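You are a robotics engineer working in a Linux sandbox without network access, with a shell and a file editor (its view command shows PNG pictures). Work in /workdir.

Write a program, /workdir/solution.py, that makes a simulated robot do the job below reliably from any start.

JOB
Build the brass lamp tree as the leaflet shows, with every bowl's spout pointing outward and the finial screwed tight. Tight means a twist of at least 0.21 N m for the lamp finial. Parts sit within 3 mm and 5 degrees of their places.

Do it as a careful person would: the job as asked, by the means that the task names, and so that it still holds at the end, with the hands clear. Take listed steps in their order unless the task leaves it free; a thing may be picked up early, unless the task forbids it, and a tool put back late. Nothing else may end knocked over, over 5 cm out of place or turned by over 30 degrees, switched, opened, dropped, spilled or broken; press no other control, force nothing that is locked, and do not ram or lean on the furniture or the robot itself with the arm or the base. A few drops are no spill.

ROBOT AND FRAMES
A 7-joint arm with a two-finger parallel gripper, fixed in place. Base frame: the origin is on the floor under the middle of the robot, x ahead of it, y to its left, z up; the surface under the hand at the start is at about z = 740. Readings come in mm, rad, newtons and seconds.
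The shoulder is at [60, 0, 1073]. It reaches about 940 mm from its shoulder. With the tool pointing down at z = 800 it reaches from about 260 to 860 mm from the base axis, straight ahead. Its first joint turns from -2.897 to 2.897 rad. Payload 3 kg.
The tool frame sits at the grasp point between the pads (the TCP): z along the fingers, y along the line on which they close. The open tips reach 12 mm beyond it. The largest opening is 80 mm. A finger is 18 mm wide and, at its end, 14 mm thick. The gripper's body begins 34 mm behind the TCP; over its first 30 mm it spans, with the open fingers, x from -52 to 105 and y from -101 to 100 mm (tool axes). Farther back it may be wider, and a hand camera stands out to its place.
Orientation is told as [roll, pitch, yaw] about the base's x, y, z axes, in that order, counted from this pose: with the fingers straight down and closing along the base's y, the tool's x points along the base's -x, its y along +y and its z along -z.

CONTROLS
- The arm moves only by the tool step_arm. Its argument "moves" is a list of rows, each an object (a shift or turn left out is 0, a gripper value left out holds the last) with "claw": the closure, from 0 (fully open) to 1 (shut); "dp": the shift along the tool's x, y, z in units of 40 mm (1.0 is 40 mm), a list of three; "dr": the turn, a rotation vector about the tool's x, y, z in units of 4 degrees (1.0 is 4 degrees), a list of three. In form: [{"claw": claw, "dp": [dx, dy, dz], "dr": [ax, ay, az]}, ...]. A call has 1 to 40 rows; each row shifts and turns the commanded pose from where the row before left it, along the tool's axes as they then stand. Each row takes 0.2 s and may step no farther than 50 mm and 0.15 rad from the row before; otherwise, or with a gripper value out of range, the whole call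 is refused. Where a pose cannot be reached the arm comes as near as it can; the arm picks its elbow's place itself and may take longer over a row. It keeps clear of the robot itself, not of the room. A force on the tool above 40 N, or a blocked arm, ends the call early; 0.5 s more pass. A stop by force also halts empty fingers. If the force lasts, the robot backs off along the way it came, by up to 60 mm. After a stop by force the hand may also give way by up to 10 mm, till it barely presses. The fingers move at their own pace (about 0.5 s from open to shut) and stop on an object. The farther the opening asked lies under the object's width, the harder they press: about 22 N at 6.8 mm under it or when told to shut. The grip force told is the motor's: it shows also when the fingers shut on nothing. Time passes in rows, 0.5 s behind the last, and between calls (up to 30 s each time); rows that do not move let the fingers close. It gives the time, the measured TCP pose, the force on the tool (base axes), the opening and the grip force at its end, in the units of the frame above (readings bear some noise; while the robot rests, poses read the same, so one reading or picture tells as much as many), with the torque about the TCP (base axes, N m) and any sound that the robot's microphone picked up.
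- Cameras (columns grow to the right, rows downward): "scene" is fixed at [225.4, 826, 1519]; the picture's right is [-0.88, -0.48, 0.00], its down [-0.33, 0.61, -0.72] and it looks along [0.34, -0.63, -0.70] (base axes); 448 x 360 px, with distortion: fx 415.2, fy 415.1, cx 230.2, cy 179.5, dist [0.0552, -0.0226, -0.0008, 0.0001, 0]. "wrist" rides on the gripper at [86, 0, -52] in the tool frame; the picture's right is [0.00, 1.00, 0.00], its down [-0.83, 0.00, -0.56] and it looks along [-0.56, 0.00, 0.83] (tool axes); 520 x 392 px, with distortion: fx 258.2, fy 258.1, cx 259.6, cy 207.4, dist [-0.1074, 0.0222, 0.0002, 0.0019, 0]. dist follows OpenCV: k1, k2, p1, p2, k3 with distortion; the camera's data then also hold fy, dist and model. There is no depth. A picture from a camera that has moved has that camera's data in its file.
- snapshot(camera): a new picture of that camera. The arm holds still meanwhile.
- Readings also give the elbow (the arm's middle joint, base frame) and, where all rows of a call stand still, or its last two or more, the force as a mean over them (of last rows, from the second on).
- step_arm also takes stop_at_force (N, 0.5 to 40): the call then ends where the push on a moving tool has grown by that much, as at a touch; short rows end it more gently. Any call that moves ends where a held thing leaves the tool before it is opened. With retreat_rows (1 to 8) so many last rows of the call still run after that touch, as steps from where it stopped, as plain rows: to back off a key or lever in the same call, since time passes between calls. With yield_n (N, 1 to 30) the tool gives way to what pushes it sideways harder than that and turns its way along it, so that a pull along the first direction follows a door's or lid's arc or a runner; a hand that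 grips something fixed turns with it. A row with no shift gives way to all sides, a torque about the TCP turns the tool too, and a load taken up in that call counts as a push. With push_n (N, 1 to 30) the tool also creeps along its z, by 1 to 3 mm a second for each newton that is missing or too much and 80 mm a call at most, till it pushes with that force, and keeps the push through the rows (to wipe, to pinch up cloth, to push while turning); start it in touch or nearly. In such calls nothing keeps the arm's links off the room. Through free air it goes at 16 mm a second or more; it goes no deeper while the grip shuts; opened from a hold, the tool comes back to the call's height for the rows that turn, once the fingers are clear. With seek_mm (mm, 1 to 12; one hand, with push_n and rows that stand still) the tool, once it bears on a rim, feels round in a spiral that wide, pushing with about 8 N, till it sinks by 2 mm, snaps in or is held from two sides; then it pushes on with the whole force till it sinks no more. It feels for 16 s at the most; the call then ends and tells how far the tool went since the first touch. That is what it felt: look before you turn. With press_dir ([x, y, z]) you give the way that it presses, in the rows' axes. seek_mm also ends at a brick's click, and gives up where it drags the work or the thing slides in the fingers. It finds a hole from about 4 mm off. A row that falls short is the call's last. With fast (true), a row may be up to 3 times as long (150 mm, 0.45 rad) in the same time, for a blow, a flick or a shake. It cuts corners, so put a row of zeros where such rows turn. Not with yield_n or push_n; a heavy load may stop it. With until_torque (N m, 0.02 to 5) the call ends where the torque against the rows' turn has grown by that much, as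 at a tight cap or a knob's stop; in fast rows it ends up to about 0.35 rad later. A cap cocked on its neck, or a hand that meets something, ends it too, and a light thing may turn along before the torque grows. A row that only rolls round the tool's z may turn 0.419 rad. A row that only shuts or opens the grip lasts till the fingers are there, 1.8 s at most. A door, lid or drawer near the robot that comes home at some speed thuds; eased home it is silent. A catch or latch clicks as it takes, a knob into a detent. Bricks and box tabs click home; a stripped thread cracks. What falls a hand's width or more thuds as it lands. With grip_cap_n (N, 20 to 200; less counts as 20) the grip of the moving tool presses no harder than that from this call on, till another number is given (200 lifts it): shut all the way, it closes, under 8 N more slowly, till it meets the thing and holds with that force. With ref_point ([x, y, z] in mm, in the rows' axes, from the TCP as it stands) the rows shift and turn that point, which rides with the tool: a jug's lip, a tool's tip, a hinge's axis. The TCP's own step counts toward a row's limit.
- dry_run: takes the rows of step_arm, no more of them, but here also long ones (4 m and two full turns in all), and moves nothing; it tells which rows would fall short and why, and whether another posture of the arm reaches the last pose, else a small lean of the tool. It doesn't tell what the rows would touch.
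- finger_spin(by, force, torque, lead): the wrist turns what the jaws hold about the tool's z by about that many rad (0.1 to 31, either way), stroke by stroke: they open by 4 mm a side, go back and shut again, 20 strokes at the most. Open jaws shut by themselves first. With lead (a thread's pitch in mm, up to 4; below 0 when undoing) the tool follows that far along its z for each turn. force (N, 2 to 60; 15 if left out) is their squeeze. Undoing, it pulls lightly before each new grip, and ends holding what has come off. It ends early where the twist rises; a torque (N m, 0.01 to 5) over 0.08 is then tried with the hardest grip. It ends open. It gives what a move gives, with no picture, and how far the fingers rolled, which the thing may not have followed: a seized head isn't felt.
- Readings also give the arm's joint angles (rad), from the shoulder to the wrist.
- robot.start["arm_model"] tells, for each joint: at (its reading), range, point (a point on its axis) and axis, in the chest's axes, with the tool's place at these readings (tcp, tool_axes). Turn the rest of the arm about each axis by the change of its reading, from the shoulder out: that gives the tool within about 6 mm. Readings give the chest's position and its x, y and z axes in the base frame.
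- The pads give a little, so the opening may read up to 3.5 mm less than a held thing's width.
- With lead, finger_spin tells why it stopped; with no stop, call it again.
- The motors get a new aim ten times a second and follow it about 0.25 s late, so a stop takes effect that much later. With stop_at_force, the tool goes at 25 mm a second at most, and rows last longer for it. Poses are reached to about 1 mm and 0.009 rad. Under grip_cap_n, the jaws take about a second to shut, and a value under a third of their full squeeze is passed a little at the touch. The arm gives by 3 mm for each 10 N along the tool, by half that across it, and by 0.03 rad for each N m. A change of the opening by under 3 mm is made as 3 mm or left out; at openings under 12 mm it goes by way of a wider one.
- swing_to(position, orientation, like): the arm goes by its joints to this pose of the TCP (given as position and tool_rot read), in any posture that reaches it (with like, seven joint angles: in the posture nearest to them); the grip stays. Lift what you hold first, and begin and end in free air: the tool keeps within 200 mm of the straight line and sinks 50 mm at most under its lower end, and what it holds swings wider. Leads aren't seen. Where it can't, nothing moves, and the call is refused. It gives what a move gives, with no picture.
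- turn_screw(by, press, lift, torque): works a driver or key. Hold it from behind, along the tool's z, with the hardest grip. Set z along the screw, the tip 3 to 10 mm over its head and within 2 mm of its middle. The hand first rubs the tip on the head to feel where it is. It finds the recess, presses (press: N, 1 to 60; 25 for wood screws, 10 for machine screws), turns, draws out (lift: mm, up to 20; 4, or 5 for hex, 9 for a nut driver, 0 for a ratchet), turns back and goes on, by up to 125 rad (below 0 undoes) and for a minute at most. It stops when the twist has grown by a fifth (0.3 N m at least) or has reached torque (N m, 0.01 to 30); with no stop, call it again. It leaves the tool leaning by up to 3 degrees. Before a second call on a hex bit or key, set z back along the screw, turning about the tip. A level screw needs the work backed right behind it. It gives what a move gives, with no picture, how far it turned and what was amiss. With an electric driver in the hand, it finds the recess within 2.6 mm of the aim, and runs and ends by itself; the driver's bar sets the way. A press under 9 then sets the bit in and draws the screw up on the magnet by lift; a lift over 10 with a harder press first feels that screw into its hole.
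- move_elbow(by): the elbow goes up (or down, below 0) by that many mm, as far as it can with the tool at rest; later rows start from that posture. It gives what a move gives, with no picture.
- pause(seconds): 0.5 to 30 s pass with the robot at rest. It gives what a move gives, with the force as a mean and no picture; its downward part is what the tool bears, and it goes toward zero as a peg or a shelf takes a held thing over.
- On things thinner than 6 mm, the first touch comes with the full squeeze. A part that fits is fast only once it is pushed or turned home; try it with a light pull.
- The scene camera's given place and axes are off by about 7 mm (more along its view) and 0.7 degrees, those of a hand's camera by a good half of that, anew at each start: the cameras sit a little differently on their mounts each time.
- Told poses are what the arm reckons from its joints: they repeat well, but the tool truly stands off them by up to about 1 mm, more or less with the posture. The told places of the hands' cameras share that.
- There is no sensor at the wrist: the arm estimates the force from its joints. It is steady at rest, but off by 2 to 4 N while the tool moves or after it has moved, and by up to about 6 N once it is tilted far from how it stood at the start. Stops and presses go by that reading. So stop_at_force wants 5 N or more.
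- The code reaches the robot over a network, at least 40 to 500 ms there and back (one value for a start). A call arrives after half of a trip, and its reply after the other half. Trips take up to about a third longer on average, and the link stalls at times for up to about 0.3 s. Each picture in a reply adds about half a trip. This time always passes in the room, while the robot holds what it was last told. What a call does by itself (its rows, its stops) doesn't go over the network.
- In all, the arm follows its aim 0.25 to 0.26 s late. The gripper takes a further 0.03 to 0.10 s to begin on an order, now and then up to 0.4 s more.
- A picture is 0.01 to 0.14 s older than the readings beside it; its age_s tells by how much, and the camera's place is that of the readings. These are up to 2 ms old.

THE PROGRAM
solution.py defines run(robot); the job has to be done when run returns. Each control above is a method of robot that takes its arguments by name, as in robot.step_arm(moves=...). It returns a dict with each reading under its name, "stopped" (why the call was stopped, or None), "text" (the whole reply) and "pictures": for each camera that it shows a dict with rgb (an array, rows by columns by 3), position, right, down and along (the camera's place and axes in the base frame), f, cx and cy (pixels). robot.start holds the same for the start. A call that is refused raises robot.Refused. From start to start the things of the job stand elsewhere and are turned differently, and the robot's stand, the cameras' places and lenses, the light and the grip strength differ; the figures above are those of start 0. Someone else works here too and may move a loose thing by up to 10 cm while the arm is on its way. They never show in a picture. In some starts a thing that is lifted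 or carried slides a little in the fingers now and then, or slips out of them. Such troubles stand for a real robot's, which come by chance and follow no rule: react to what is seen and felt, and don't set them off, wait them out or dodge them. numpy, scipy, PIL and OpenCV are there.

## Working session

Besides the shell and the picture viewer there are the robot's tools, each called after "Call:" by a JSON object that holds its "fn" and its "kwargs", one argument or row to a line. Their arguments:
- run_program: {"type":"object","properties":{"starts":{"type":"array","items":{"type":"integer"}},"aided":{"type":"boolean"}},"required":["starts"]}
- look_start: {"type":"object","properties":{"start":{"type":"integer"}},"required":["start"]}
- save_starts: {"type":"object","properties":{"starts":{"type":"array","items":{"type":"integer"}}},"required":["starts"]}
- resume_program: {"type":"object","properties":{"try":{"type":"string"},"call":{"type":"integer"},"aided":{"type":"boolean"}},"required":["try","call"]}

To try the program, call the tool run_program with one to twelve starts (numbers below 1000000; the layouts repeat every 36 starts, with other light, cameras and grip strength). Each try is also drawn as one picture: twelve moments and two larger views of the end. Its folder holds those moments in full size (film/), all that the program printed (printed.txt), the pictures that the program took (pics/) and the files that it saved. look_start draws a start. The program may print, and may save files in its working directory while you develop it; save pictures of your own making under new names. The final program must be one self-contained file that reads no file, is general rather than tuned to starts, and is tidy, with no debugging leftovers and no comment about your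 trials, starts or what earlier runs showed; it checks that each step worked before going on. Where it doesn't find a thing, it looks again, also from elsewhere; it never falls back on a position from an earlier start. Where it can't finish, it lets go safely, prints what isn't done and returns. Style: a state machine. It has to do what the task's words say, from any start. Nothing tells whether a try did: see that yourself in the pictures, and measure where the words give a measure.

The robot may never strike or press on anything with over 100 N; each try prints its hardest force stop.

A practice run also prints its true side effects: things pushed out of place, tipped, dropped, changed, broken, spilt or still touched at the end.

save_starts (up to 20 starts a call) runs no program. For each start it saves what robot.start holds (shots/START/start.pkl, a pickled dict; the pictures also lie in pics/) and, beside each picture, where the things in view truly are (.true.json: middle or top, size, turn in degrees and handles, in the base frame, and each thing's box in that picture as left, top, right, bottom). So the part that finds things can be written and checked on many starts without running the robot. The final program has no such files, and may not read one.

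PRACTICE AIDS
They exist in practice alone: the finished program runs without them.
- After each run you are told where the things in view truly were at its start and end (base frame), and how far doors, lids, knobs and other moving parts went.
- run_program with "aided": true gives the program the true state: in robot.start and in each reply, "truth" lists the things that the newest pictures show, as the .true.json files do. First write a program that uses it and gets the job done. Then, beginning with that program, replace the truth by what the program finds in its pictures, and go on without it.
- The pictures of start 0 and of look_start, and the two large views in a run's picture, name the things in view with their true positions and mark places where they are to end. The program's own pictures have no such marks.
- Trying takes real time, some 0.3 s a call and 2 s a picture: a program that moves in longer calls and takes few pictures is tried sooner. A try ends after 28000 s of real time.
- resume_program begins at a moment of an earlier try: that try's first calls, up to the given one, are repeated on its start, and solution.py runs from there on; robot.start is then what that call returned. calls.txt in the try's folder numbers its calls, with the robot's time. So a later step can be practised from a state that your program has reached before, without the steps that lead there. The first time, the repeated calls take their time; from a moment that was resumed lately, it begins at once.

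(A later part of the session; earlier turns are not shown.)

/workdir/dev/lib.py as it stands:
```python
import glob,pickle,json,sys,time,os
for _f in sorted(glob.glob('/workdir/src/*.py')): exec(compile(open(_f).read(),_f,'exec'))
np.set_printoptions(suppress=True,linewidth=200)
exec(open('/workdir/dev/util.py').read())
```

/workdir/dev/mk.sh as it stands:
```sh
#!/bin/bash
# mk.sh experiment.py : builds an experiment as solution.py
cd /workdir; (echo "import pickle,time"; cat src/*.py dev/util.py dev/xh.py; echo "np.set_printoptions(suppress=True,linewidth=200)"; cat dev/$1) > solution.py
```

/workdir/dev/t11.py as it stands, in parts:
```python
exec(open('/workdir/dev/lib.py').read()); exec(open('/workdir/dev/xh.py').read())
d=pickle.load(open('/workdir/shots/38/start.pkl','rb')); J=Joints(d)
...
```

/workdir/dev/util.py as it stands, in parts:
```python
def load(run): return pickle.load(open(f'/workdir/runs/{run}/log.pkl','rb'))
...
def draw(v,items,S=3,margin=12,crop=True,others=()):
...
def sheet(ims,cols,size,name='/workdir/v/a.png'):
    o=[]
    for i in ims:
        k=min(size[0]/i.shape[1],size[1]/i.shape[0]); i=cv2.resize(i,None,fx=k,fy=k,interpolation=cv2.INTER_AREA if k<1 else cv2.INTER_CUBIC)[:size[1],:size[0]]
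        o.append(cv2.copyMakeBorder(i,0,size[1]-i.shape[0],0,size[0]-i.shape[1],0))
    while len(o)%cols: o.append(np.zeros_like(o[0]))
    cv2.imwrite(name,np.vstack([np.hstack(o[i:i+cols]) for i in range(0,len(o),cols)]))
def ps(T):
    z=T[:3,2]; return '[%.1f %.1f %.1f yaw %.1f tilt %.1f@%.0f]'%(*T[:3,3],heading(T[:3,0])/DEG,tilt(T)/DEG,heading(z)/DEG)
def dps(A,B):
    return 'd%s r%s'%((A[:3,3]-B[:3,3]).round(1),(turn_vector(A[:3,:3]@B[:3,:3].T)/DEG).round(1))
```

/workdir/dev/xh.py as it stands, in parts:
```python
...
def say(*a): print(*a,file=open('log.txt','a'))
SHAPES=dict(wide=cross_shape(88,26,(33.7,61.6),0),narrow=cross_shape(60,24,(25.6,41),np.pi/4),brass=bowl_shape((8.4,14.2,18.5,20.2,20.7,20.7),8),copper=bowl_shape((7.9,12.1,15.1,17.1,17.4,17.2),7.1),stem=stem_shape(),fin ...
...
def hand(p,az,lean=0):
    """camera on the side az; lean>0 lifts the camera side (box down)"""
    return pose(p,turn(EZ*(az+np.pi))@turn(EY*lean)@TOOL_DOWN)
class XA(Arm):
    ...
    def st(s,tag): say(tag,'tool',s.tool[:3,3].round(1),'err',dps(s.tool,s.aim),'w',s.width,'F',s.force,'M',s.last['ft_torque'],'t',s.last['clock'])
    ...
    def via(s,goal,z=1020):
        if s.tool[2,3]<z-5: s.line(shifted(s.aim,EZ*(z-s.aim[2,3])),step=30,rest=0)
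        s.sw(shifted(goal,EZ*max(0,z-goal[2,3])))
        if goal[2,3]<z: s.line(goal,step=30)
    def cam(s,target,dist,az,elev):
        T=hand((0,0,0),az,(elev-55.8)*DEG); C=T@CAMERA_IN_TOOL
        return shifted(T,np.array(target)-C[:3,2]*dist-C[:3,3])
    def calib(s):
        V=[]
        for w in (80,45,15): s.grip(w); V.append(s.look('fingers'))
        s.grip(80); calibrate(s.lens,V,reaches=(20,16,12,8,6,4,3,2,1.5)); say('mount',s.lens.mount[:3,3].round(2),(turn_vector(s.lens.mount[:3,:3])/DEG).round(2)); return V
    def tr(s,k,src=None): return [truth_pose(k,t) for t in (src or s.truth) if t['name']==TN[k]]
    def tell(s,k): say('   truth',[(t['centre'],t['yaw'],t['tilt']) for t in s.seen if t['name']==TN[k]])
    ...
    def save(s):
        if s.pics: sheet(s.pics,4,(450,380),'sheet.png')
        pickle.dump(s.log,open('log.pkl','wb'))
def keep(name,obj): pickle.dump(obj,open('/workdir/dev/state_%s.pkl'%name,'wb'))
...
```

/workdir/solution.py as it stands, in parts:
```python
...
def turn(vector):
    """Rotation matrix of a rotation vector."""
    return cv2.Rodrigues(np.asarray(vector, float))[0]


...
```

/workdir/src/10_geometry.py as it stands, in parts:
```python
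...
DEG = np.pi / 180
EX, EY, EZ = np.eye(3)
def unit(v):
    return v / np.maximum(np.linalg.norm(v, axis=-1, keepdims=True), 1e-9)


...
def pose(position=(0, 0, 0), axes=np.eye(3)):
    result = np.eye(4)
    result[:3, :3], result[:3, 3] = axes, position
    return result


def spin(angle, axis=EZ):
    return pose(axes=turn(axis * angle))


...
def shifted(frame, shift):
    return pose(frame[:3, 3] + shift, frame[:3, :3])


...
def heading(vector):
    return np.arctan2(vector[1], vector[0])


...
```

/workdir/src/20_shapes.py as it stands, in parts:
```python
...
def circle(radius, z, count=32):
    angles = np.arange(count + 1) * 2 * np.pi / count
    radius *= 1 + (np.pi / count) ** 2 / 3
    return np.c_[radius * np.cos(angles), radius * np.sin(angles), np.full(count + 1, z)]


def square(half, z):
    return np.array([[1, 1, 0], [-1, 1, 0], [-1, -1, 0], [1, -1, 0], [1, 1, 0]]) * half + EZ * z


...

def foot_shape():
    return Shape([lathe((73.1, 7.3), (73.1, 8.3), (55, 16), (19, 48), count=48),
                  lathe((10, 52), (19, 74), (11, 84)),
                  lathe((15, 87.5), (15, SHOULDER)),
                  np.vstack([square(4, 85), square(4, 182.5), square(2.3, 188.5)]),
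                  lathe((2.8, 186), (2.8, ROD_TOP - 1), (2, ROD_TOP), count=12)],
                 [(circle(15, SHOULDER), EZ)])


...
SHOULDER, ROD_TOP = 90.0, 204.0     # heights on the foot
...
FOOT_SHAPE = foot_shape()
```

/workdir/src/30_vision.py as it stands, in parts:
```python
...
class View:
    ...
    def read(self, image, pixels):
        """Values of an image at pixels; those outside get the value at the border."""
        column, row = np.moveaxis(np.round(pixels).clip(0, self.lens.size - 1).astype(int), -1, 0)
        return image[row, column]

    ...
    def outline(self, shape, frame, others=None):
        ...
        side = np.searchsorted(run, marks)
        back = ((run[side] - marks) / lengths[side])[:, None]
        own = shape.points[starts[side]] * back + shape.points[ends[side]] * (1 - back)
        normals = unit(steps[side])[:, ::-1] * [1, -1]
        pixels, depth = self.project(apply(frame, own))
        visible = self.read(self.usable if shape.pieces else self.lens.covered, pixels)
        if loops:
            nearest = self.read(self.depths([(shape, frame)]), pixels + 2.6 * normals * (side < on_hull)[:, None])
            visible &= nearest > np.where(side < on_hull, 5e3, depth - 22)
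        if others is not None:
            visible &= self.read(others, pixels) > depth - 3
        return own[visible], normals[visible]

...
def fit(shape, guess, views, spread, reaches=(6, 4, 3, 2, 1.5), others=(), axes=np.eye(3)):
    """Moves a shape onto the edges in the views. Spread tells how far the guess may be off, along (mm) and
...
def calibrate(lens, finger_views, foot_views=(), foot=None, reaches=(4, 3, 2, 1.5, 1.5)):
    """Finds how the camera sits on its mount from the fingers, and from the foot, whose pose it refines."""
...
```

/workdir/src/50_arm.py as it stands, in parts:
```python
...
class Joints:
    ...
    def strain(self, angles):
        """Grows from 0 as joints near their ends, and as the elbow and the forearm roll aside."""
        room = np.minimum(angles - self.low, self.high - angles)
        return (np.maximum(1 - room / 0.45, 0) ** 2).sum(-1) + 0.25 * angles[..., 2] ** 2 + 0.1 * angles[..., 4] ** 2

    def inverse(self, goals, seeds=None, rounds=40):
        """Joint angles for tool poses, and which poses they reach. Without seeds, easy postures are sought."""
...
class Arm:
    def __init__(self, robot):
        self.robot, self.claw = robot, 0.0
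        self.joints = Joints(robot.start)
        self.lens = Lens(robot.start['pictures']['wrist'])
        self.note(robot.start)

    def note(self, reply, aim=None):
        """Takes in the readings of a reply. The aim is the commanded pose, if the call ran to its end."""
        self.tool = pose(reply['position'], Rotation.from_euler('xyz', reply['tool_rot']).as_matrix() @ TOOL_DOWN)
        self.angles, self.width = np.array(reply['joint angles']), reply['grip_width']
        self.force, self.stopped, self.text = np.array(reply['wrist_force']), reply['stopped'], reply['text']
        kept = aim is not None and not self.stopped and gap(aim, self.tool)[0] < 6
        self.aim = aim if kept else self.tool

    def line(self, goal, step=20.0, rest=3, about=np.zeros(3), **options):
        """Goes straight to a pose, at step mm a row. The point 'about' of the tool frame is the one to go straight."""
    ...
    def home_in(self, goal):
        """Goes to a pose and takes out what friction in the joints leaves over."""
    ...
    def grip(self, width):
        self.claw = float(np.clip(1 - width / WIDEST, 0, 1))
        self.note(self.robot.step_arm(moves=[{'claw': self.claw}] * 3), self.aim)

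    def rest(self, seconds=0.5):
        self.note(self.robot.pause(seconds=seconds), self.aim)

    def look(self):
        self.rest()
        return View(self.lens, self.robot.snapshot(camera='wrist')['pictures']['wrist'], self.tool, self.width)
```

Call:
{"fn": "run_program", "kwargs": {
  "starts": [38],
  "aided": true
}}

```text
start 38: the program ran to its end; ended at 96 s after 74 calls; force stops 0; side effects: none; picture: runs/010_start38/film.png
truly, at the start (base frame, mm): lamp tree foot middle [580.0, -423.0, 842.0], turned 45.0 degrees; brass lamp bowl middle [684.0, -43.0, 753.0], turned 167.0 degrees; brass lamp bowl middle [574.0, -107.0, 753.0], turned 130.0 degrees; brass lamp bowl middle [603.0, 26.0, 753.0], turned -121.0 degrees; brass lamp bowl middle [648.0, -216.0, 759.0], turned -114.0 degrees; copper lamp bowl middle [406.0, -440.0, 750.0], turned -165.0 degrees; copper lamp bowl middle [205.0, -676.0, 752.0], turned 41.0 degrees; copper lamp bowl middle [342.0, -403.0, 753.0], turned -108.0 degrees; copper lamp bowl middle [245.0, -470.0, 753.0], turned -79.0 degrees; wide lamp cross middle [813.0, -255.0, 769.0], turned -90.0 degrees; lamp stem middle [466.0, -558.0, 781.0], turned 74.0 degrees; narrow lamp cross middle [399.0, -728.0, 768.0], turned -119.0 degrees; lamp finial middle [495.0, -641.0, 782.0], turned 43.0 degrees; copper bowl board middle [378.0, -634.0, 748.0], turned -137.0 degrees
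truly, at the end (base frame, mm): lamp tree foot middle [580.0, -423.0, 842.0], turned 45.0 degrees; brass lamp bowl middle [684.0, -43.0, 753.0], turned 167.0 degrees; brass lamp bowl middle [574.0, -107.0, 753.0], turned 130.0 degrees; brass lamp bowl middle [603.0, 26.0, 753.0], turned -121.0 degrees; brass lamp bowl middle [648.0, -216.0, 759.0], turned -114.0 degrees; copper lamp bowl middle [406.0, -440.0, 750.0], turned -165.0 degrees; copper lamp bowl middle [205.0, -676.0, 752.0], turned 41.0 degrees; copper lamp bowl middle [342.0, -403.0, 753.0], turned -108.0 degrees; copper lamp bowl middle [245.0, -470.0, 753.0], turned -79.0 degrees; wide lamp cross middle [580.0, -423.0, 843.0], turned -134.0 degrees; lamp stem middle [466.0, -558.0, 781.0], turned 74.0 degrees; narrow lamp cross middle [399.0, -728.0, 768.0], turned -119.0 degrees; lamp finial middle [495.0, -641.0, 782.0], turned 43.0 degrees; lamp tree leaflet middle [794.0, -625.0, 873.0], turned -136.0 degrees; brass bowl board middle [792.0, -205.0, 748.0], turned -135.0 degrees
```

```bash
cd /workdir/runs/010_start38; cat log.txt | cut -c1-220
```

```text
mount [2.39 0.11 1.71] [0.1  0.21 0.3 ]
swing [-0.15 -0.    0.15  0.   -0.02 -0.    0.01] [-0.83  0.04  0.15  2.15 -0.02  0.76  0.01]
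swing [-0.01 -0.    0.01  0.   -0.01 -0.01  0.  ] [-0.77  0.31  0.01  1.74 -0.01  1.09 -1.12]
swing [ 0.06 -0.   -0.06  0.    0.02 -0.   -0.01] [-0.55  0.31 -0.06  1.73  0.02  1.1   1.11]
foot [580.7 -422.3 739.1 yaw 46.9 tilt 0.0@0]
swing [-0.04 -0.01  0.05 -0.   -0.05  0.01  0.03] [-0.1   0.6  -0.28  1.61 -0.68  0.32 -2.05]
wide [812.8 -254.1 756.7 yaw -89.9 tilt 0.2@44] 0.6178578537139815
at grasp tool [ 812.6 -254.2  776.8] err d[ 0.2 -0.3  0.4] r[ 0.   0.  -0.3] w 45.1 F [1.4 0.7 0.2] M [-0.08, -0.08, 0.07] t 49.0
gripped tool [ 812.6 -254.2  776.8] err d[ 0.2 -0.3  0.4] r[ 0.   0.  -0.3] w 27.7 F [1.2 0.5 0.3] M [-0.06, -0.09, 0.08] t 51.5
lifted tool [ 812.3 -254.   836. ] err d[-0.1 -0.1 -0.4] r[ 0.   0.  -0.3] w 27.7 F [ 3.1  0.2 -2.3] M [-0.13, -0.07, -0.09] t 54.8
   truth [([813.0, -255.0, 829.0], -90.0, 0)]
in hand d[-0.2 -0.3  1.7] r[ 0.9  0.7 -0.1] 0.6007168528796171
[ 0.47993386 20.16861454  0.34971576  0.43320925]
swing [ 0.01 -0.   -0.02  0.    0.01 -0.01 -0.01] [-0.36  0.29 -0.25  1.97 -1.05  0.65 -1.38]
hover tool [ 580.9 -421.5  973.7] err d[0.2 0.3 0.2] r[ 0.  -0.   0.1] w 27.7 F [ 0.4  0.5 -0.4] M [0.14, -0.26, 0.1] t 62.4
in hand d[-0.  0.  0.] r[ 0.2 -0.  -0.1] 0.5631446053315261
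foot d[-1.4 -0.1  0. ] r[ 0.  0. -0.] 0.8532401285137712
aligned tool [ 579.1 -421.5  966.8] err d[-0.3  0.1  0.2] r[ 0.  -0.2 -0.1] w 27.7 F [ 2.1  0.6 -1.3] M [-0.03, -0.06, 0.03] t 69.0
hover tool [ 579.1 -421.5  966.8] err d[-0.3  0.1  0.2] r[ 0.  -0.2 -0.1] w 27.7 F [ 2.2  0.5 -1.3] M [-0.04, -0.03, 0.01] t 70.1
in hand d[ 0.  -0.  -0.1] r[-0.   0.   0.1] 0.5819404255149649
foot d[-1.2  0.   0. ] r[0. 0. 0.] 0.8786501842839339
aligned tool [ 579.2 -422.   966.9] err d[-0.2  0.3  0.4] r[ 0.1 -0.2  0.3] w 27.7 F [ 2.9  2.9 -1.3] M [-0.17, -0.02, -0.06] t 76.0
down 12 tool [ 579.4 -422.5  954.4] err d[-0.  -0.2 -0.1] r[ 0.1 -0.2  0.3] w 27.7 F [ 3.2  0.8 -1.1] M [0.13, 0.07, -0.13] t 78.8
down 20 tool [ 579.4 -422.7  946.8] err d[-0.  -0.4  0.3] r[ 0.1 -0.2  0.3] w 27.7 F [2.1 0.4 0.4] M [0.17, -0.04, 0.06] t 81.5
down 27 tool [ 579.7 -421.7  939.9] err d[0.3 0.6 0.4] r[ 0.1 -0.2  0.2] w 27.7 F [ 2.   1.8 -1.8] M [0.06, -0.25, 0.13] t 84.2
   STOP stopped in row 2: the force on the tool changed by as much as was asked; the commanded pose now lies on the row's line, as far along as the tool got
down 35 tool [ 579.9 -421.8  939.5] err d[ 0.   0.  -0.1] r[-0.   0.   0.1] w 27.7 F [ 2.   0.7 -0.4] M [0.14, -0.15, 0.02] t 86.3
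   truth [([580.0, -423.0, 932.0], -133.0, 1)]
   truth [([580.0, -423.0, 842.0], 45.0, 0)]
open tool [ 579.8 -422.7  939.3] err d[-0.1 -0.9 -0.3] r[-0.   0.   0.1] w 44.7 F [ 1.8 -0.6  0. ] M [0.19, -0.05, 0.04] t 89.2
clock: 89.2
position: [579.8, -422.7, 939.3]
tool_rot: [-0.007, 0.803, 1.592]
wrist_force: [1.8, -0.6, 0.0]
mean force: [1.75, -0.34, -0.05]
ft_torque: [0.19, -0.05, 0.04]
grip_width: 44.7
gripper_force: 0.0
joint angles: [-0.349, 0.431, -0.284, 1.97, -1.175, 0.562, -1.203]
elbow: [244.1, -92.3, 1327.0]
joints allow a turn about the tool's z of: [4.712, -2.443]
chest position: [-0.1, -0.1, 1072.8]
chest axes: [[1.0, 0.0, 0.0], [0.0, 1.0, 0.0], [0.0, 0.0, 1.0]]
   truth [([580.0, -423.0, 843.0], -134.0, 0)]
   truth [([580.0, -423.0, 843.0], -134.0, 0)]
   truth [([580.0, -423.0, 842.0], 45.0, 0)]
```

View /workdir/runs/010_start38/sheet.png

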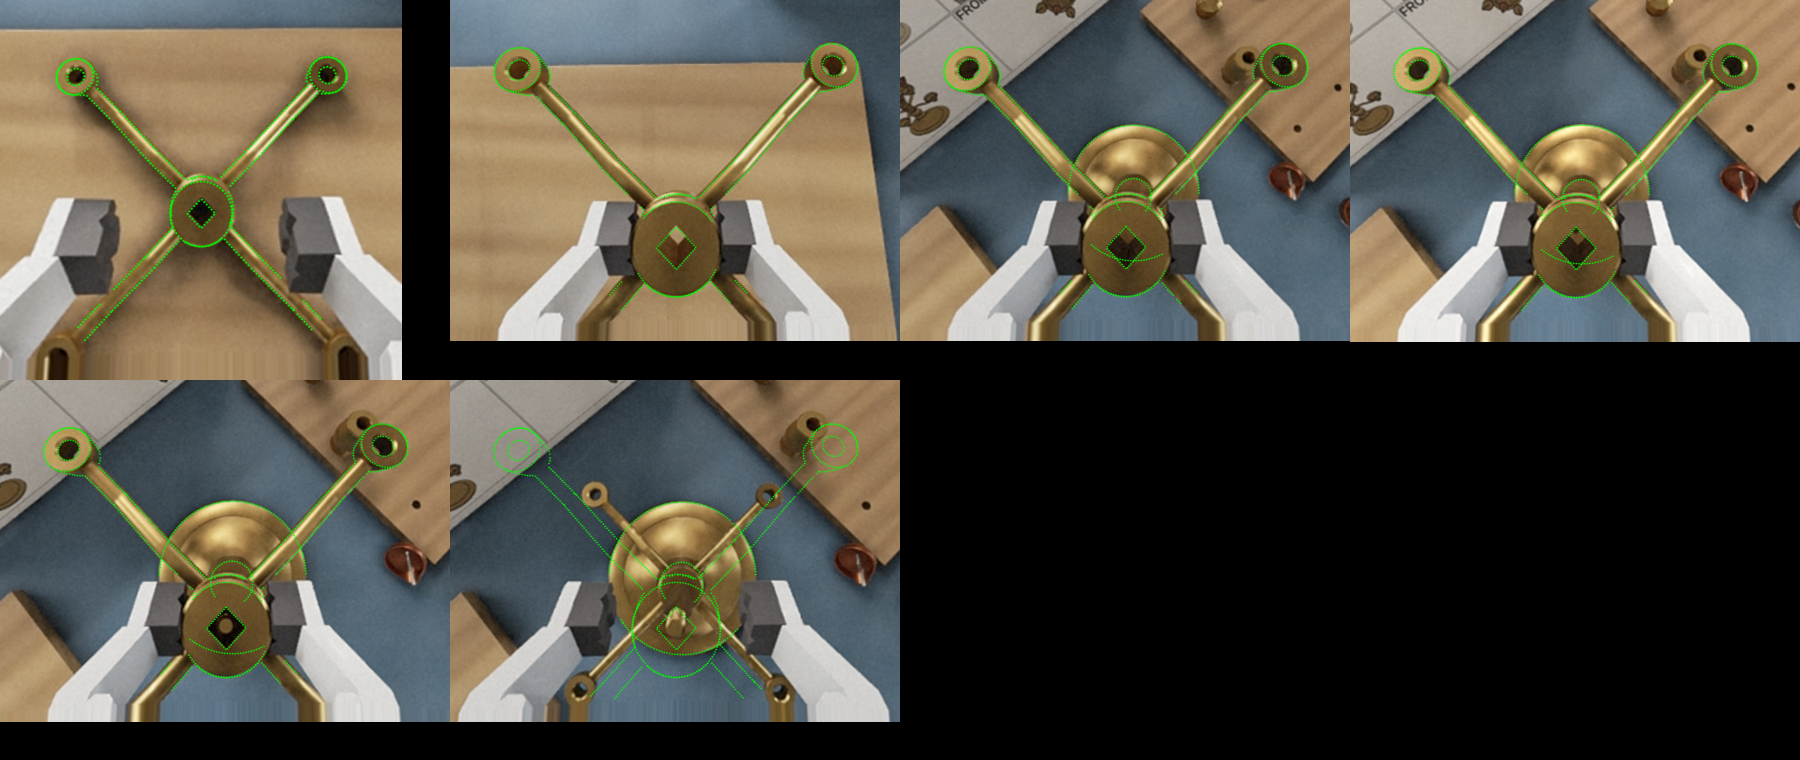

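```bash
cd /workdir; grep -i -c "thud\|sound\|heard" runs/010_start38/calls.txt; tail -8 runs/010_start38/calls.txt | cut -c1-200; python - <<'E'
s=open('src/20_shapes.py').read()
s=s.replace("""def foot_shape():
    return""","""def foot_shape():
    corners = [(np.array([corner + 95 * EZ, corner + 180 * EZ]), unit(corner)) for corner in square(3.95, 0)[:4]]
    return""").replace("[(circle(15, SHOULDER), EZ)])","[(circle(15, SHOULDER), EZ)] + corners)")
open('src/20_shapes.py','w').write(s)
s=open('src/30_vision.py').read()
s=s.replace("visible &= nearest > np.where(side < on_hull, 5e3, depth - 22)","visible &= nearest > np.where(side < on_hull, 5e3, depth - 22)")
open('src/30_vision.py','w').write(s)
E
cat > dev/x2.py <<'E'
def run(robot):
    a=XA(robot)
    try: go(a)
    finally: a.save()
def best(a,goals):
    n=len(goals[0]); q,ok=a.joints.inverse([g for G in goals for g in G]); c=(a.joints.strain(q)+9*~ok).reshape(-1,n).sum(1); return int(np.argmin(c))
def pick(a,k,T,rel,width):
    S=SHAPES[k]; a.grip(width); g=T@inverse(rel)
    a.via(shifted(g,EZ*50)); v=a.look(k); T2,s=fit(S,T,[v],(3,3,.5,.3,.3,3)); say(k,dps(T2,T),round(s,2)); T=T2; g=T@inverse(rel)
    a.line(shifted(g,EZ*15),step=15); a.home_in(g); a.rest(); f0=a.force; a.grip(0); a.rest(); a.st('gripped')
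    rel=inverse(a.tool)@T
    a.line(shifted(a.aim,EZ*60),step=15); v=a.look(k+' held'); a.st('lifted')
    T2,s=fit(S,v.tool@rel,[v],(3,3,3,5,5,5)); say('in hand',dps(T2,v.tool@rel),round(s,2)); return inverse(v.tool)@T2
def hover(a,k,rel,base,BS,local,others=()):
    S=SHAPES[k]; a.via(base@pose((0,0,10))@local@inverse(rel),1020)
    v=a.look(k+' hover'); T2,s=fit(S,v.tool@rel,[v],(3,3,3,5,5,5)); say('in hand',dps(T2,v.tool@rel),round(s,2)); rel=inverse(v.tool)@T2
    f2,s=fit(BS,base,[v],(2,2,.3,.1,.1,.1 if BS is FOOT_SHAPE else 2),others=[(S,T2),*others]); say('base',dps(f2,base),round(s,2)); a.pics.append(draw(v,[(S,T2),(BS,f2)],S=2))
    top=f2@local@inverse(rel); a.home_in(top); a.st('aligned'); return top,rel
def down(a,top,dzs,force):
    for dz in dzs:
        ok=a.line(shifted(a.aim,EZ*(top[2,3]-dz-a.aim[2,3])),step=5,stop_at_force=force); a.st('down %d'%dz)
        if not ok: break
def leave(a,k,width):
    a.look(k+' in'); a.tell(k); a.tell('foot'); a.grip(width); 
    if 'sound' in a.text or 'hear' in a.text: say(a.text)
    a.line(a.aim@pose((0,0,-50))); a.line(shifted(a.aim,EZ*40)); a.look(k+' after'); a.tell(k)
def go(a):
    G=a.calib(); foot=a.tr('foot')[0]; b=heading(foot[:3,3]-a.joints.shoulder); F=[]
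    for az,el in ((160,40),(205,40),(250,45),(115,45)):
        a.via(a.cam(foot[:3,3]+EZ*140,170,b+az*DEG,el),1040); F.append(a.look('foot'))
    foot=calibrate(a.lens,G,F,foot); say('foot',ps(foot))
    def plan(T,h,leans,azs,places):
        C=[(inverse(hand((0,0,h),az*DEG,l*DEG)),P) for l in leans for az in azs for P in places]
        return C[best(a,[[T@inverse(r),P@inverse(r),shifted(P@inverse(r),EZ*100)] for r,P in C])]
    Q=[foot@spin(k*np.pi/2) for k in range(4)]
    T=a.tr('wide')[0]; rel,P=plan(T,20,[45],[45,135,225,315],[q@pose((0,0,90)) for q in Q])
    rel=pick(a,'wide',T,rel,45); top,rel=hover(a,'wide',rel,P@pose((0,0,-90)),FOOT_SHAPE,pose((0,0,209))); down(a,top,(22,28,35,60,90,104),20); leave(a,'wide',45)
    wide=foot@pose((0,0,90))
    for T in a.tr('brass')[:2]:
        used=locals().get('used',[]); R=[q@pose((0,0,90))@pose((88,0,2)) for i,q in enumerate(Q)]
        rel,P=plan(T,21,[0],[0],[r for i,r in enumerate(R) if i not in used]); used=used+[i for i,r in enumerate(R) if r is P]
        rel=pick(a,'brass',T,rel,60); top,rel=hover(a,'brass',rel,P@pose((-88,0,-2)),SHAPES['wide'],pose((88,0,16)),[(FOOT_SHAPE,foot)]); down(a,top,(6,10,13,16),10); leave(a,'brass',56)
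    T=a.tr('stem')[0]; rel,P=plan(T,25,[45],range(0,360,30),[q@pose((0,0,116))@spin(a_*DEG) for q in Q for a_ in (0,)])
    rel,P=plan(T,25,[45],[45,135,225,315],[q@pose((0,0,116)) for q in Q])
    rel=pick(a,'stem',T,rel,50); top,rel=hover(a,'stem',rel,P@pose((0,0,-116)),FOOT_SHAPE,pose((0,0,209)),[(SHAPES['wide'],wide)]); down(a,top,(22,35,60,90,96),12); leave(a,'stem',50)
    T=a.tr('narrow')[0]; rel,P=plan(T,18,[0,30],[45,135,225,315],[q@pose((0,0,166))@spin(np.pi/4) for q in Q])
    rel=pick(a,'narrow',T,rel,45); top,rel=hover(a,'narrow',rel,P@spin(-np.pi/4)@pose((0,0,-166)),FOOT_SHAPE,pose((0,0,209))@spin(np.pi/4),[(SHAPES['wide'],wide),(SHAPES['stem'],foot@pose((0,0,116)))]); down(a,top,(22,28,35,41,45),20); leave(a,'narrow',45)
    T=a.tr('finial')[0]; rel,P=plan(T,22,[0],range(0,360,30),[q@pose((0,0,200)) for q in Q])
    rel=pick(a,'finial',T,rel,50); keep('38',(a.lens.mount,foot,rel,P))
    top,rel=hover(a,'finial',rel,P@pose((0,0,-200)),FOOT_SHAPE,pose((0,0,209)),[(SHAPES['wide'],wide),(SHAPES['stem'],foot@pose((0,0,116))),(SHAPES['narrow'],foot@pose((0,0,166))@spin(np.pi/4))]); down(a,top,(6,9,12,15,20),6)
    a.look('finial on'); a.tell('finial')
    for i in range(3):
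        a.note(a.robot.finger_spin(by=12,force=15,torque=0.3,lead=1.0)); a.st('spin'); say(a.text[:100],'...',a.text[-300:]); a.look('spun'); a.tell('finial'); a.tell('foot')
E
dev/mk.sh x2.py
```

```text
0
67 87.7 s snapshot
68 89.2 s step_arm
69 90.3 s pause
70 90.4 s snapshot
71 92.5 s step_arm
72 95.1 s step_arm
73 96.2 s pause
74 96.3 s snapshot
```

Call:
{"fn": "run_program", "kwargs": {
  "starts": [38],
  "aided": true
}}

```text
start 38: the program crashed; ended at 220 s after 155 calls; force stops 1, the hardest at 44 N; side effects: tree stem is still touched; picture: runs/011_start38/film.png
truly, at the start (base frame, mm): lamp tree foot middle [580.0, -423.0, 842.0], turned 45.0 degrees; brass lamp bowl middle [684.0, -43.0, 753.0], turned 167.0 degrees; brass lamp bowl middle [574.0, -107.0, 753.0], turned 130.0 degrees; brass lamp bowl middle [603.0, 26.0, 753.0], turned -121.0 degrees; brass lamp bowl middle [648.0, -216.0, 759.0], turned -114.0 degrees; copper lamp bowl middle [406.0, -440.0, 750.0], turned -165.0 degrees; copper lamp bowl middle [205.0, -676.0, 752.0], turned 41.0 degrees; copper lamp bowl middle [342.0, -403.0, 753.0], turned -108.0 degrees; copper lamp bowl middle [245.0, -470.0, 753.0], turned -79.0 degrees; wide lamp cross middle [813.0, -255.0, 769.0], turned -90.0 degrees; lamp stem middle [466.0, -558.0, 781.0], turned 74.0 degrees; narrow lamp cross middle [399.0, -728.0, 768.0], turned -119.0 degrees; lamp finial middle [495.0, -641.0, 782.0], turned 43.0 degrees; copper bowl board middle [378.0, -634.0, 748.0], turned -137.0 degrees
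truly, at the end (base frame, mm): lamp tree foot middle [581.0, -423.0, 842.0], turned 45.0 degrees; brass lamp bowl middle [510.0, -490.0, 845.0], turned -53.0 degrees; brass lamp bowl middle [622.0, -118.0, 753.0], turned -9.0 degrees; brass lamp bowl middle [603.0, 26.0, 753.0], turned -121.0 degrees; brass lamp bowl middle [648.0, -216.0, 759.0], turned -114.0 degrees; copper lamp bowl middle [406.0, -440.0, 750.0], turned -165.0 degrees; copper lamp bowl middle [205.0, -676.0, 752.0], turned 41.0 degrees; copper lamp bowl middle [342.0, -403.0, 753.0], turned -108.0 degrees; copper lamp bowl middle [245.0, -470.0, 753.0], turned -79.0 degrees; wide lamp cross middle [581.0, -422.0, 843.0], turned -45.0 degrees; lamp stem middle [474.0, -557.0, 995.0], turned 75.0 degrees; narrow lamp cross middle [399.0, -728.0, 768.0], turned -119.0 degrees; lamp finial middle [495.0, -641.0, 782.0], turned 43.0 degrees; copper bowl board middle [378.0, -634.0, 748.0], turned -137.0 degrees; lamp tree leaflet middle [794.0, -625.0, 873.0], turned -136.0 degrees
Traceback (most recent call last):
  File "solution.py", line 601, in run
    try: go(a)
         ~~^^^
  File "solution.py", line 643, in go
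    rel=pick(a,'stem',T,rel,50); top,rel=hover(a,'stem',rel,P@pose((0,0,-116)),FOOT_SHAPE,pose((0,0,209)),[(SHAPES['wide'],wide)]); down(a,top,(22,35,60,90,96),12); leave(a,'stem',50)
                                         ~~~~~^^^^^^^^^^^^^^^^^^^^^^^^^^^^^^^^^^^^^^^^^^^^^^^^^^^^^^^^^^^^^^^^^^^^^^^^^^^^^^^^^^^^
  File "solution.py", line 613, in hover
    S=SHAPES[k]; a.via(base@pose((0,0,10))@local@inverse(rel),1020)
                 ~~~~~^^^^^^^^^^^^^^^^^^^^^^^^^^^^^^^^^^^^^^^^^^^^^
  File "solution.py", line 581, in via
    s.sw(shifted(goal,EZ*max(0,z-goal[2,3])))
    ~~~~^^^^^^^^^^^^^^^^^^^^^^^^^^^^^^^^^^^^^
  File "solution.py", line 578, in sw
    s.swing(goal,q[0]); say('swing',(s.angles-q[0]).round(2),s.angles.round(2))
    ~~~~~~~^^^^^^^^^^^
  File "solution.py", line 513, in swing
    self.note(self.robot.swing_to(position=goal[:3, 3].tolist(), orientation=orientation.tolist(),
              ~~~~~~~~~~~~~~~~~~~^^^^^^^^^^^^^^^^^^^^^^^^^^^^^^^^^^^^^^^^^^^^^^^^^^^^^^^^^^^^^^^^^
Refused: it found no way there; nothing moved
```

```bash
cd /workdir/runs/011_start38; cat log.txt | grep -v "^swing" | sed 's/ M \[.*\] t / t /' | cut -c1-170
```

```text
mount [2.39 0.12 1.71] [0.1  0.21 0.3 ]
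foot [580.4 -422.6 739.7 yaw 44.8 tilt 0.0@0]
wide d[-0.1  0.3  0.1] r[-0.3 -0.   0. ] 0.59
gripped tool [ 811.9 -254.6  776.2] err d[-0.4  0.2 -0.2] r[ 0.1 -0.2  0.1] w 27.7 F [-0.5  0.6 -2.4] t 57.1
lifted tool [ 812.2 -254.6  836. ] err d[-0.1  0.2 -0.4] r[ 0.1 -0.2  0.1] w 27.7 F [-1.5 -0.4 -2.6] t 60.5
in hand d[-1.1 -0.   1.9] r[-1.2  0.9  0.1] 0.53
in hand d[-0.1  0.3 -0. ] r[-0.3 -0.1 -0. ] 0.6
base d[1.4 0.4 0. ] r[-0. -0.  0.] 0.89
aligned tool [ 582.  -422.4  966.8] err d[ 0.2  0.3 -0.3] r[ 0.1 -0.1 -0.2] w 27.7 F [-2.   0.5 -3.2] t 73.7
down 22 tool [ 582.  -422.8  945.1] err d[ 0.2 -0.1  0.2] r[-0.1 -0.1 -0.3] w 27.7 F [-1.5  2.6 -3.3] t 75.9
down 28 tool [ 581.2 -423.5  939. ] err d[-0.6 -0.8  0.1] r[-0.1 -0.  -0.2] w 27.7 F [-3.4 -1.4 -3.2] t 77.5
down 35 tool [ 581.1 -423.4  932.5] err d[-0.7 -0.7  0.6] r[-0.1  0.1 -0.2] w 27.7 F [-5.6 -1.8 -0.7] t 79.2
down 60 tool [ 581.1 -423.4  910. ] err d[-0.7 -0.7  3.1] r[-0.1 -0.1 -0. ] w 27.7 F [-8.5  3.4  4.7] t 81.6
down 90 tool [ 580.8 -423.3  877.7] err d[-1.  -0.6  0.8] r[0.1 0.1 0.1] w 27.7 F [-7.5  1.1 -1. ] t 84.2
down 104 tool [ 580.9 -423.4  864.5] err d[-0.9 -0.7  1.6] r[ 0.   0.1 -0. ] w 27.7 F [-6.5  3.3  1.5] t 86.0
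   truth [([581.0, -423.0, 857.0], -45.0, 2)]
   truth [([580.0, -423.0, 842.0], 45.0, 0)]
   truth [([580.0, -423.0, 843.0], -45.0, 0)]
brass d[-0.8 -0.8  0.1] r[-0.1 -0.   0.1] 0.65
gripped tool [681.8 -47.4 760.4] err d[0.2 0.4 0.1] r[ 0.1  0.1 -0.1] w 40.7 F [ 0.9  0.4 -0.8] t 114.2
lifted tool [681.7 -47.9 820.2] err d[ 0.1 -0.1 -0.1] r[ 0.2  0.1 -0.2] w 40.7 F [ 0.2  0.6 -3. ] t 117.5
in hand d[-0.8  0.9  0.9] r[1.5 0.3 1.1] 0.6
in hand d[0.2 0.4 0. ] r[ 0.6 -1.3  0.6] 0.59
base d[-0.   0.3  0.5] r[0.1 0.  0.2] 0.63
aligned tool [ 517.9 -484.7  865.9] err d[ 0.1 -0.2  0.3] r[ 0.1 -0.1  0.2] w 40.7 F [-1.2 -0.1 -1.9] t 134.0
down 6 tool [ 518.  -484.7  860.2] err d[ 0.2 -0.2  0.2] r[ 0.1 -0.1  0.2] w 40.7 F [-0.7 -1.4  0. ] t 135.6
down 10 tool [ 517.8 -484.6  855.9] err d[-0.  -0.1 -0.1] r[ 0.1 -0.1  0.2] w 40.7 F [ 0.  -0.8 -0.4] t 137.0
down 13 tool [ 517.7 -484.5  852.9] err d[-0.1  0.  -0.1] r[ 0.1 -0.1  0.2] w 40.7 F [-0.7  0.2 -0.7] t 138.4
down 16 tool [ 517.8 -484.5  850.7] err d[-0.   0.   0.7] r[-0.  -0.2  0.1] w 40.7 F [ 0.4  0.1 -0.2] t 139.8
   truth [([515.0, -487.0, 844.0], -47.0, 0), ([574.0, -107.0, 753.0], 130.0, 0), ([603.0, 26.0, 753.0], -121.0, 0), ([648.0, -216.0, 759.0], -114.0, 0)]
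   truth [([580.0, -423.0, 842.0], 45.0, 0)]
   truth [([515.0, -488.0, 844.0], -47.0, 1), ([574.0, -107.0, 753.0], 130.0, 0), ([603.0, 26.0, 753.0], -121.0, 0), ([648.0, -216.0, 759.0], -114.0, 0)]
NO IK [570.9 -109.6 1020.0 yaw 40.0 tilt 180.0@0] [[-0.29 -0.02  0.08  2.23  0.    0.93  2.  ]]
brass d[0.2 0.7 0. ] r[-0.   0.   0.1] 0.05
gripped tool [ 571.4 -109.   760.6] err d[ 0.3 -0.1  0.1] r[-0.  -0.   0.3] w 0.0 F [-1.5 -1.  -1. ] t 166.4
lifted tool [ 571.  -108.8  820.4] err d[-0.1  0.1 -0.1] r[-0.  -0.   0.3] w 0.0 F [-1.9  0.1 -1.6] t 169.8
in hand d[-0.2  0.2 -0. ] r[ 0.6 -0.3 -0.5] 0.05
in hand d[-0.9  0.3  0.4] r[ 2.6  0.  -0.1] 0.2
base d[ 0.  -1.1  0.2] r[-0.  -0.  -0.2] 0.41
aligned tool [ 519.7 -359.5  866.6] err d[-0.   0.3  0.3] r[-0.   0.2 -0.2] w 0.0 F [-0.6 -0.1 -2.6] t 184.5
down 6 tool [ 519.3 -359.4  860.3] err d[-0.4  0.4 -0.2] r[-0.   0.2 -0.2] w 0.0 F [-1.2 -0.4 -0.2] t 186.1
down 10 tool [ 519.6 -359.4  857. ] err d[-0.1  0.4  0.5] r[-0.   0.2 -0.2] w 0.0 F [-1.3  0.9 -1.8] t 187.5
down 13 tool [ 519.5 -359.3  854.3] err d[-0.2  0.5  0.8] r[-0.   0.2 -0.2] w 0.0 F [-1.6 -1.  -0.7] t 188.9
down 16 tool [ 519.8 -359.6  852.6] err d[0.1 0.2 2.1] r[-0.   0.2 -0.2] w 0.0 F [-2.1 -0.2  3. ] t 190.3
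   truth [([515.0, -487.0, 845.0], -47.0, 2), ([622.0, -118.0, 753.0], -9.0, 180), ([603.0, 26.0, 753.0], -121.0, 0), ([648.0, -216.0, 759.0], -114.0, 0)]
   truth [([580.0, -423.0, 842.0], 45.0, 0)]
   truth [([511.0, -484.0, 845.0], -52.0, 0), ([622.0, -118.0, 753.0], -9.0, 180), ([603.0, 26.0, 753.0], -121.0, 0), ([648.0, -216.0, 759.0], -114.0, 0)]
stem d[0.4 0.9 0. ] r[ 0.1 -0.  -0.3] 0.63
   STOP stopped in row 3: the force on the tool passed its limit at 44 N (the readings are from after the stop); the commanded pose is now the measured one
gripped tool [ 464.7 -565.9  804.8] err d[-0.8 -0.8  0.6] r[-0.8  0.9  0.1] w 27.9 F [-4.2 -3.3  4.6] t 214.2
lifted tool [ 466.1 -563.8  863. ] err d[ 0.6  1.3 -1.2] r[-1.2  1.3  0. ] w 27.9 F [1.1 0.1 0. ] t 217.6
in hand d[ 2.1 -0.3  0.7] r[-0.2 -3.6  0.1] 0.12
```

```bash
cd /workdir/runs/011_start38; cat > /workdir/dev/lp.py <<'E'
exec(open('/workdir/dev/lib.py').read())
L=load(sys.argv[1]); idx=[int(i) for i in sys.argv[2:]] or range(len(L)); ims=[]
for i in idx:
    e=L[i]; im=e['pictures']['wrist']['rgb'][:,:,::-1].copy(); cv2.putText(im,'%d %s'%(i,e['tag']),(4,16),0,0.6,(0,255,0),2); ims.append(im)
sheet(ims,4,(480,362))
E
python /workdir/dev/lp.py 011_start38 10 12 13 14 15 16 17 20 21 22 23; ls film | head -20
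```

```text
00_0s.png
01_19s.png
02_40s.png
03_52s.png
04_68s.png
05_84s.png
06_102s.png
07_125s.png
08_147s.png
09_164s.png
10_195s.png
11_220s.png
```

View /workdir/v/a.png

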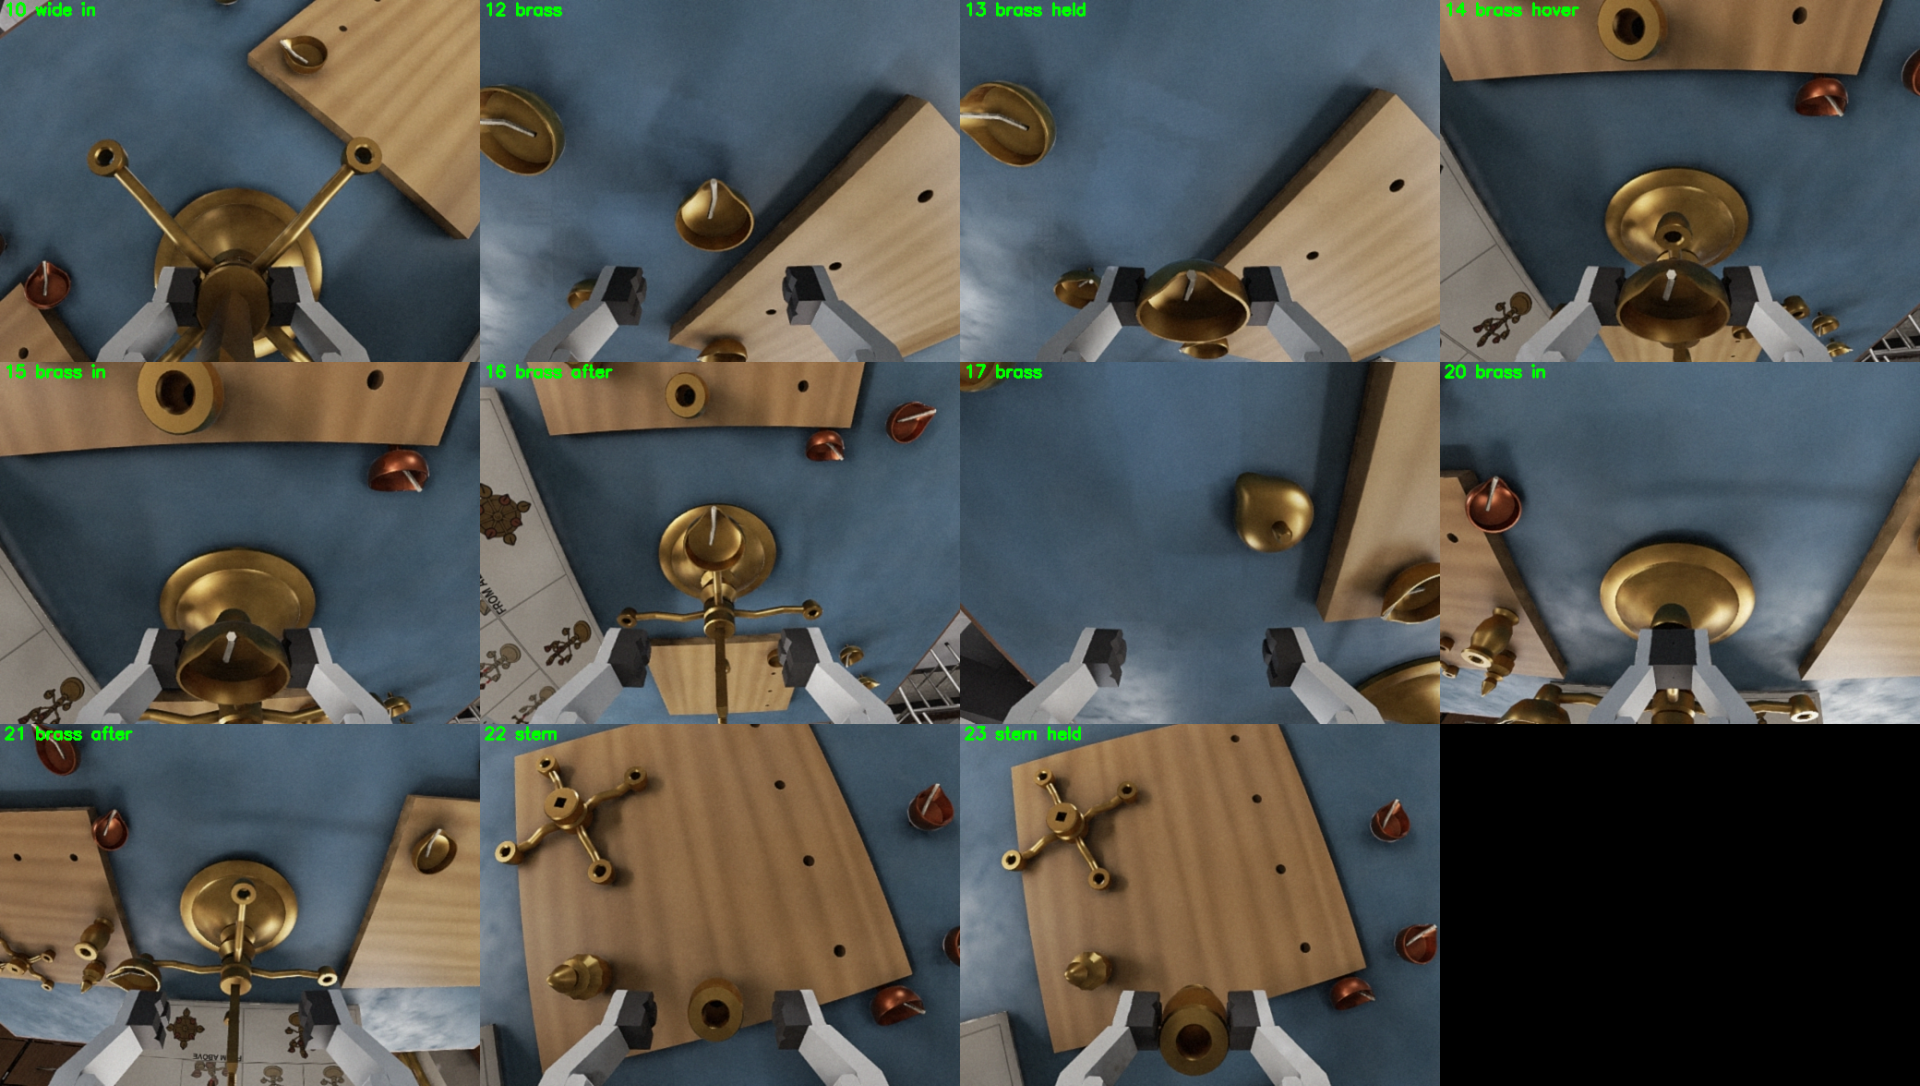

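```bash
cd /workdir
python - <<'E'
s=open('/workdir/dev/x2.py').read()
head=s[:s.index("def go(a):")]
open('/workdir/dev/xc.py','w').write(head+'''
def begin(a):
    G=a.calib(); foot=a.tr('foot')[0]; b=heading(foot[:3,3]-a.joints.shoulder); F=[]
    for az,el in ((160,40),(250,45)):
        a.via(a.cam(foot[:3,3]+EZ*140,170,b+az*DEG,el),1040); F.append(a.look('foot'))
    foot=calibrate(a.lens,G,F,foot); say('foot',ps(foot)); return foot,b
''')
E
cat > dev/x3b.py <<'E'
def go(a):
    foot,b=begin(a); S=SHAPES['finial']
    T=a.tr('finial')[0]; az=heading(T[:3,3]-a.joints.shoulder)+np.pi
    rel=inverse(hand(T[:3,3]+EZ*20,az))@T
    rel=pick(a,'finial',T,rel,50); P=pose(foot[:3,3],(hand((0,0,0),b+np.pi)@rel)[:3,:3]); P=pose(foot[:3,3],turn(EZ*heading(P[:3,0])))
    a.via(P@pose((0,0,225))@inverse(rel)); v=a.look('hover'); T2,s=fit(S,v.tool@rel,[v],(3,3,3,5,5,5)); say('in hand',dps(T2,v.tool@rel),round(s,2)); rel=inverse(v.tool)@T2
    f2,s=fit(FOOT_SHAPE,foot,[v],(2,2,.3,.1,.1,.1),others=[(S,T2)]); say('base',dps(f2,foot),round(s,2)); a.pics.append(draw(v,[(S,T2),(FOOT_SHAPE,f2)],S=2))
    P[:3,3]=f2[:3,3]; top=P@pose((0,0,209))@inverse(rel); a.home_in(top); a.st('aligned'); down(a,top,(5,7,9,11,13,15,20),6)
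    a.look('finial on'); a.tell('finial'); a.grip(45); a.look('let go'); a.tell('finial')
    for i in range(3):
        a.note(a.robot.finger_spin(by=12,force=15,torque=0.3,lead=1.0)); a.st('spin'); say({k:v for k,v in a.last.items() if k not in ('text','truth','chest axes','chest position','elbow','joint angles','position','tool_rot')}); a.look('spun'); a.tell('finial'); a.tell('foot')
E
cat dev/xc.py dev/x3b.py > dev/x3.py; dev/mk.sh x3.py
```

```text
(no output)
```

Call:
{"fn": "run_program", "kwargs": {
  "starts": [38],
  "aided": true
}}

```text
start 38: the program ran to its end; ended at 209 s after 60 calls; force stops 0; side effects: none; picture: runs/012_start38/film.png
truly, at the start (base frame, mm): lamp tree foot middle [580.0, -423.0, 842.0], turned 45.0 degrees; brass lamp bowl middle [684.0, -43.0, 753.0], turned 167.0 degrees; brass lamp bowl middle [574.0, -107.0, 753.0], turned 130.0 degrees; brass lamp bowl middle [603.0, 26.0, 753.0], turned -121.0 degrees; brass lamp bowl middle [648.0, -216.0, 759.0], turned -114.0 degrees; copper lamp bowl middle [406.0, -440.0, 750.0], turned -165.0 degrees; copper lamp bowl middle [205.0, -676.0, 752.0], turned 41.0 degrees; copper lamp bowl middle [342.0, -403.0, 753.0], turned -108.0 degrees; copper lamp bowl middle [245.0, -470.0, 753.0], turned -79.0 degrees; wide lamp cross middle [813.0, -255.0, 769.0], turned -90.0 degrees; lamp stem middle [466.0, -558.0, 781.0], turned 74.0 degrees; narrow lamp cross middle [399.0, -728.0, 768.0], turned -119.0 degrees; lamp finial middle [495.0, -641.0, 782.0], turned 43.0 degrees; copper bowl board middle [378.0, -634.0, 748.0], turned -137.0 degrees
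truly, at the end (base frame, mm): lamp tree foot middle [580.0, -423.0, 842.0], turned 45.0 degrees; brass lamp bowl middle [684.0, -43.0, 753.0], turned 167.0 degrees; brass lamp bowl middle [574.0, -107.0, 753.0], turned 130.0 degrees; brass lamp bowl middle [603.0, 26.0, 753.0], turned -121.0 degrees; brass lamp bowl middle [648.0, -216.0, 759.0], turned -114.0 degrees; copper lamp bowl middle [406.0, -440.0, 750.0], turned -165.0 degrees; copper lamp bowl middle [205.0, -676.0, 752.0], turned 41.0 degrees; copper lamp bowl middle [342.0, -403.0, 753.0], turned -108.0 degrees; copper lamp bowl middle [245.0, -470.0, 753.0], turned -79.0 degrees; wide lamp cross middle [813.0, -255.0, 769.0], turned -90.0 degrees; lamp stem middle [466.0, -558.0, 781.0], turned 74.0 degrees; narrow lamp cross middle [399.0, -728.0, 768.0], turned -119.0 degrees; lamp finial middle [580.0, -423.0, 956.0], turned 160.0 degrees; lamp tree leaflet middle [794.0, -625.0, 873.0], turned -136.0 degrees; copper bowl board middle [378.0, -634.0, 748.0], turned -137.0 degrees; brass bowl board middle [792.0, -205.0, 748.0], turned -135.0 degrees
```

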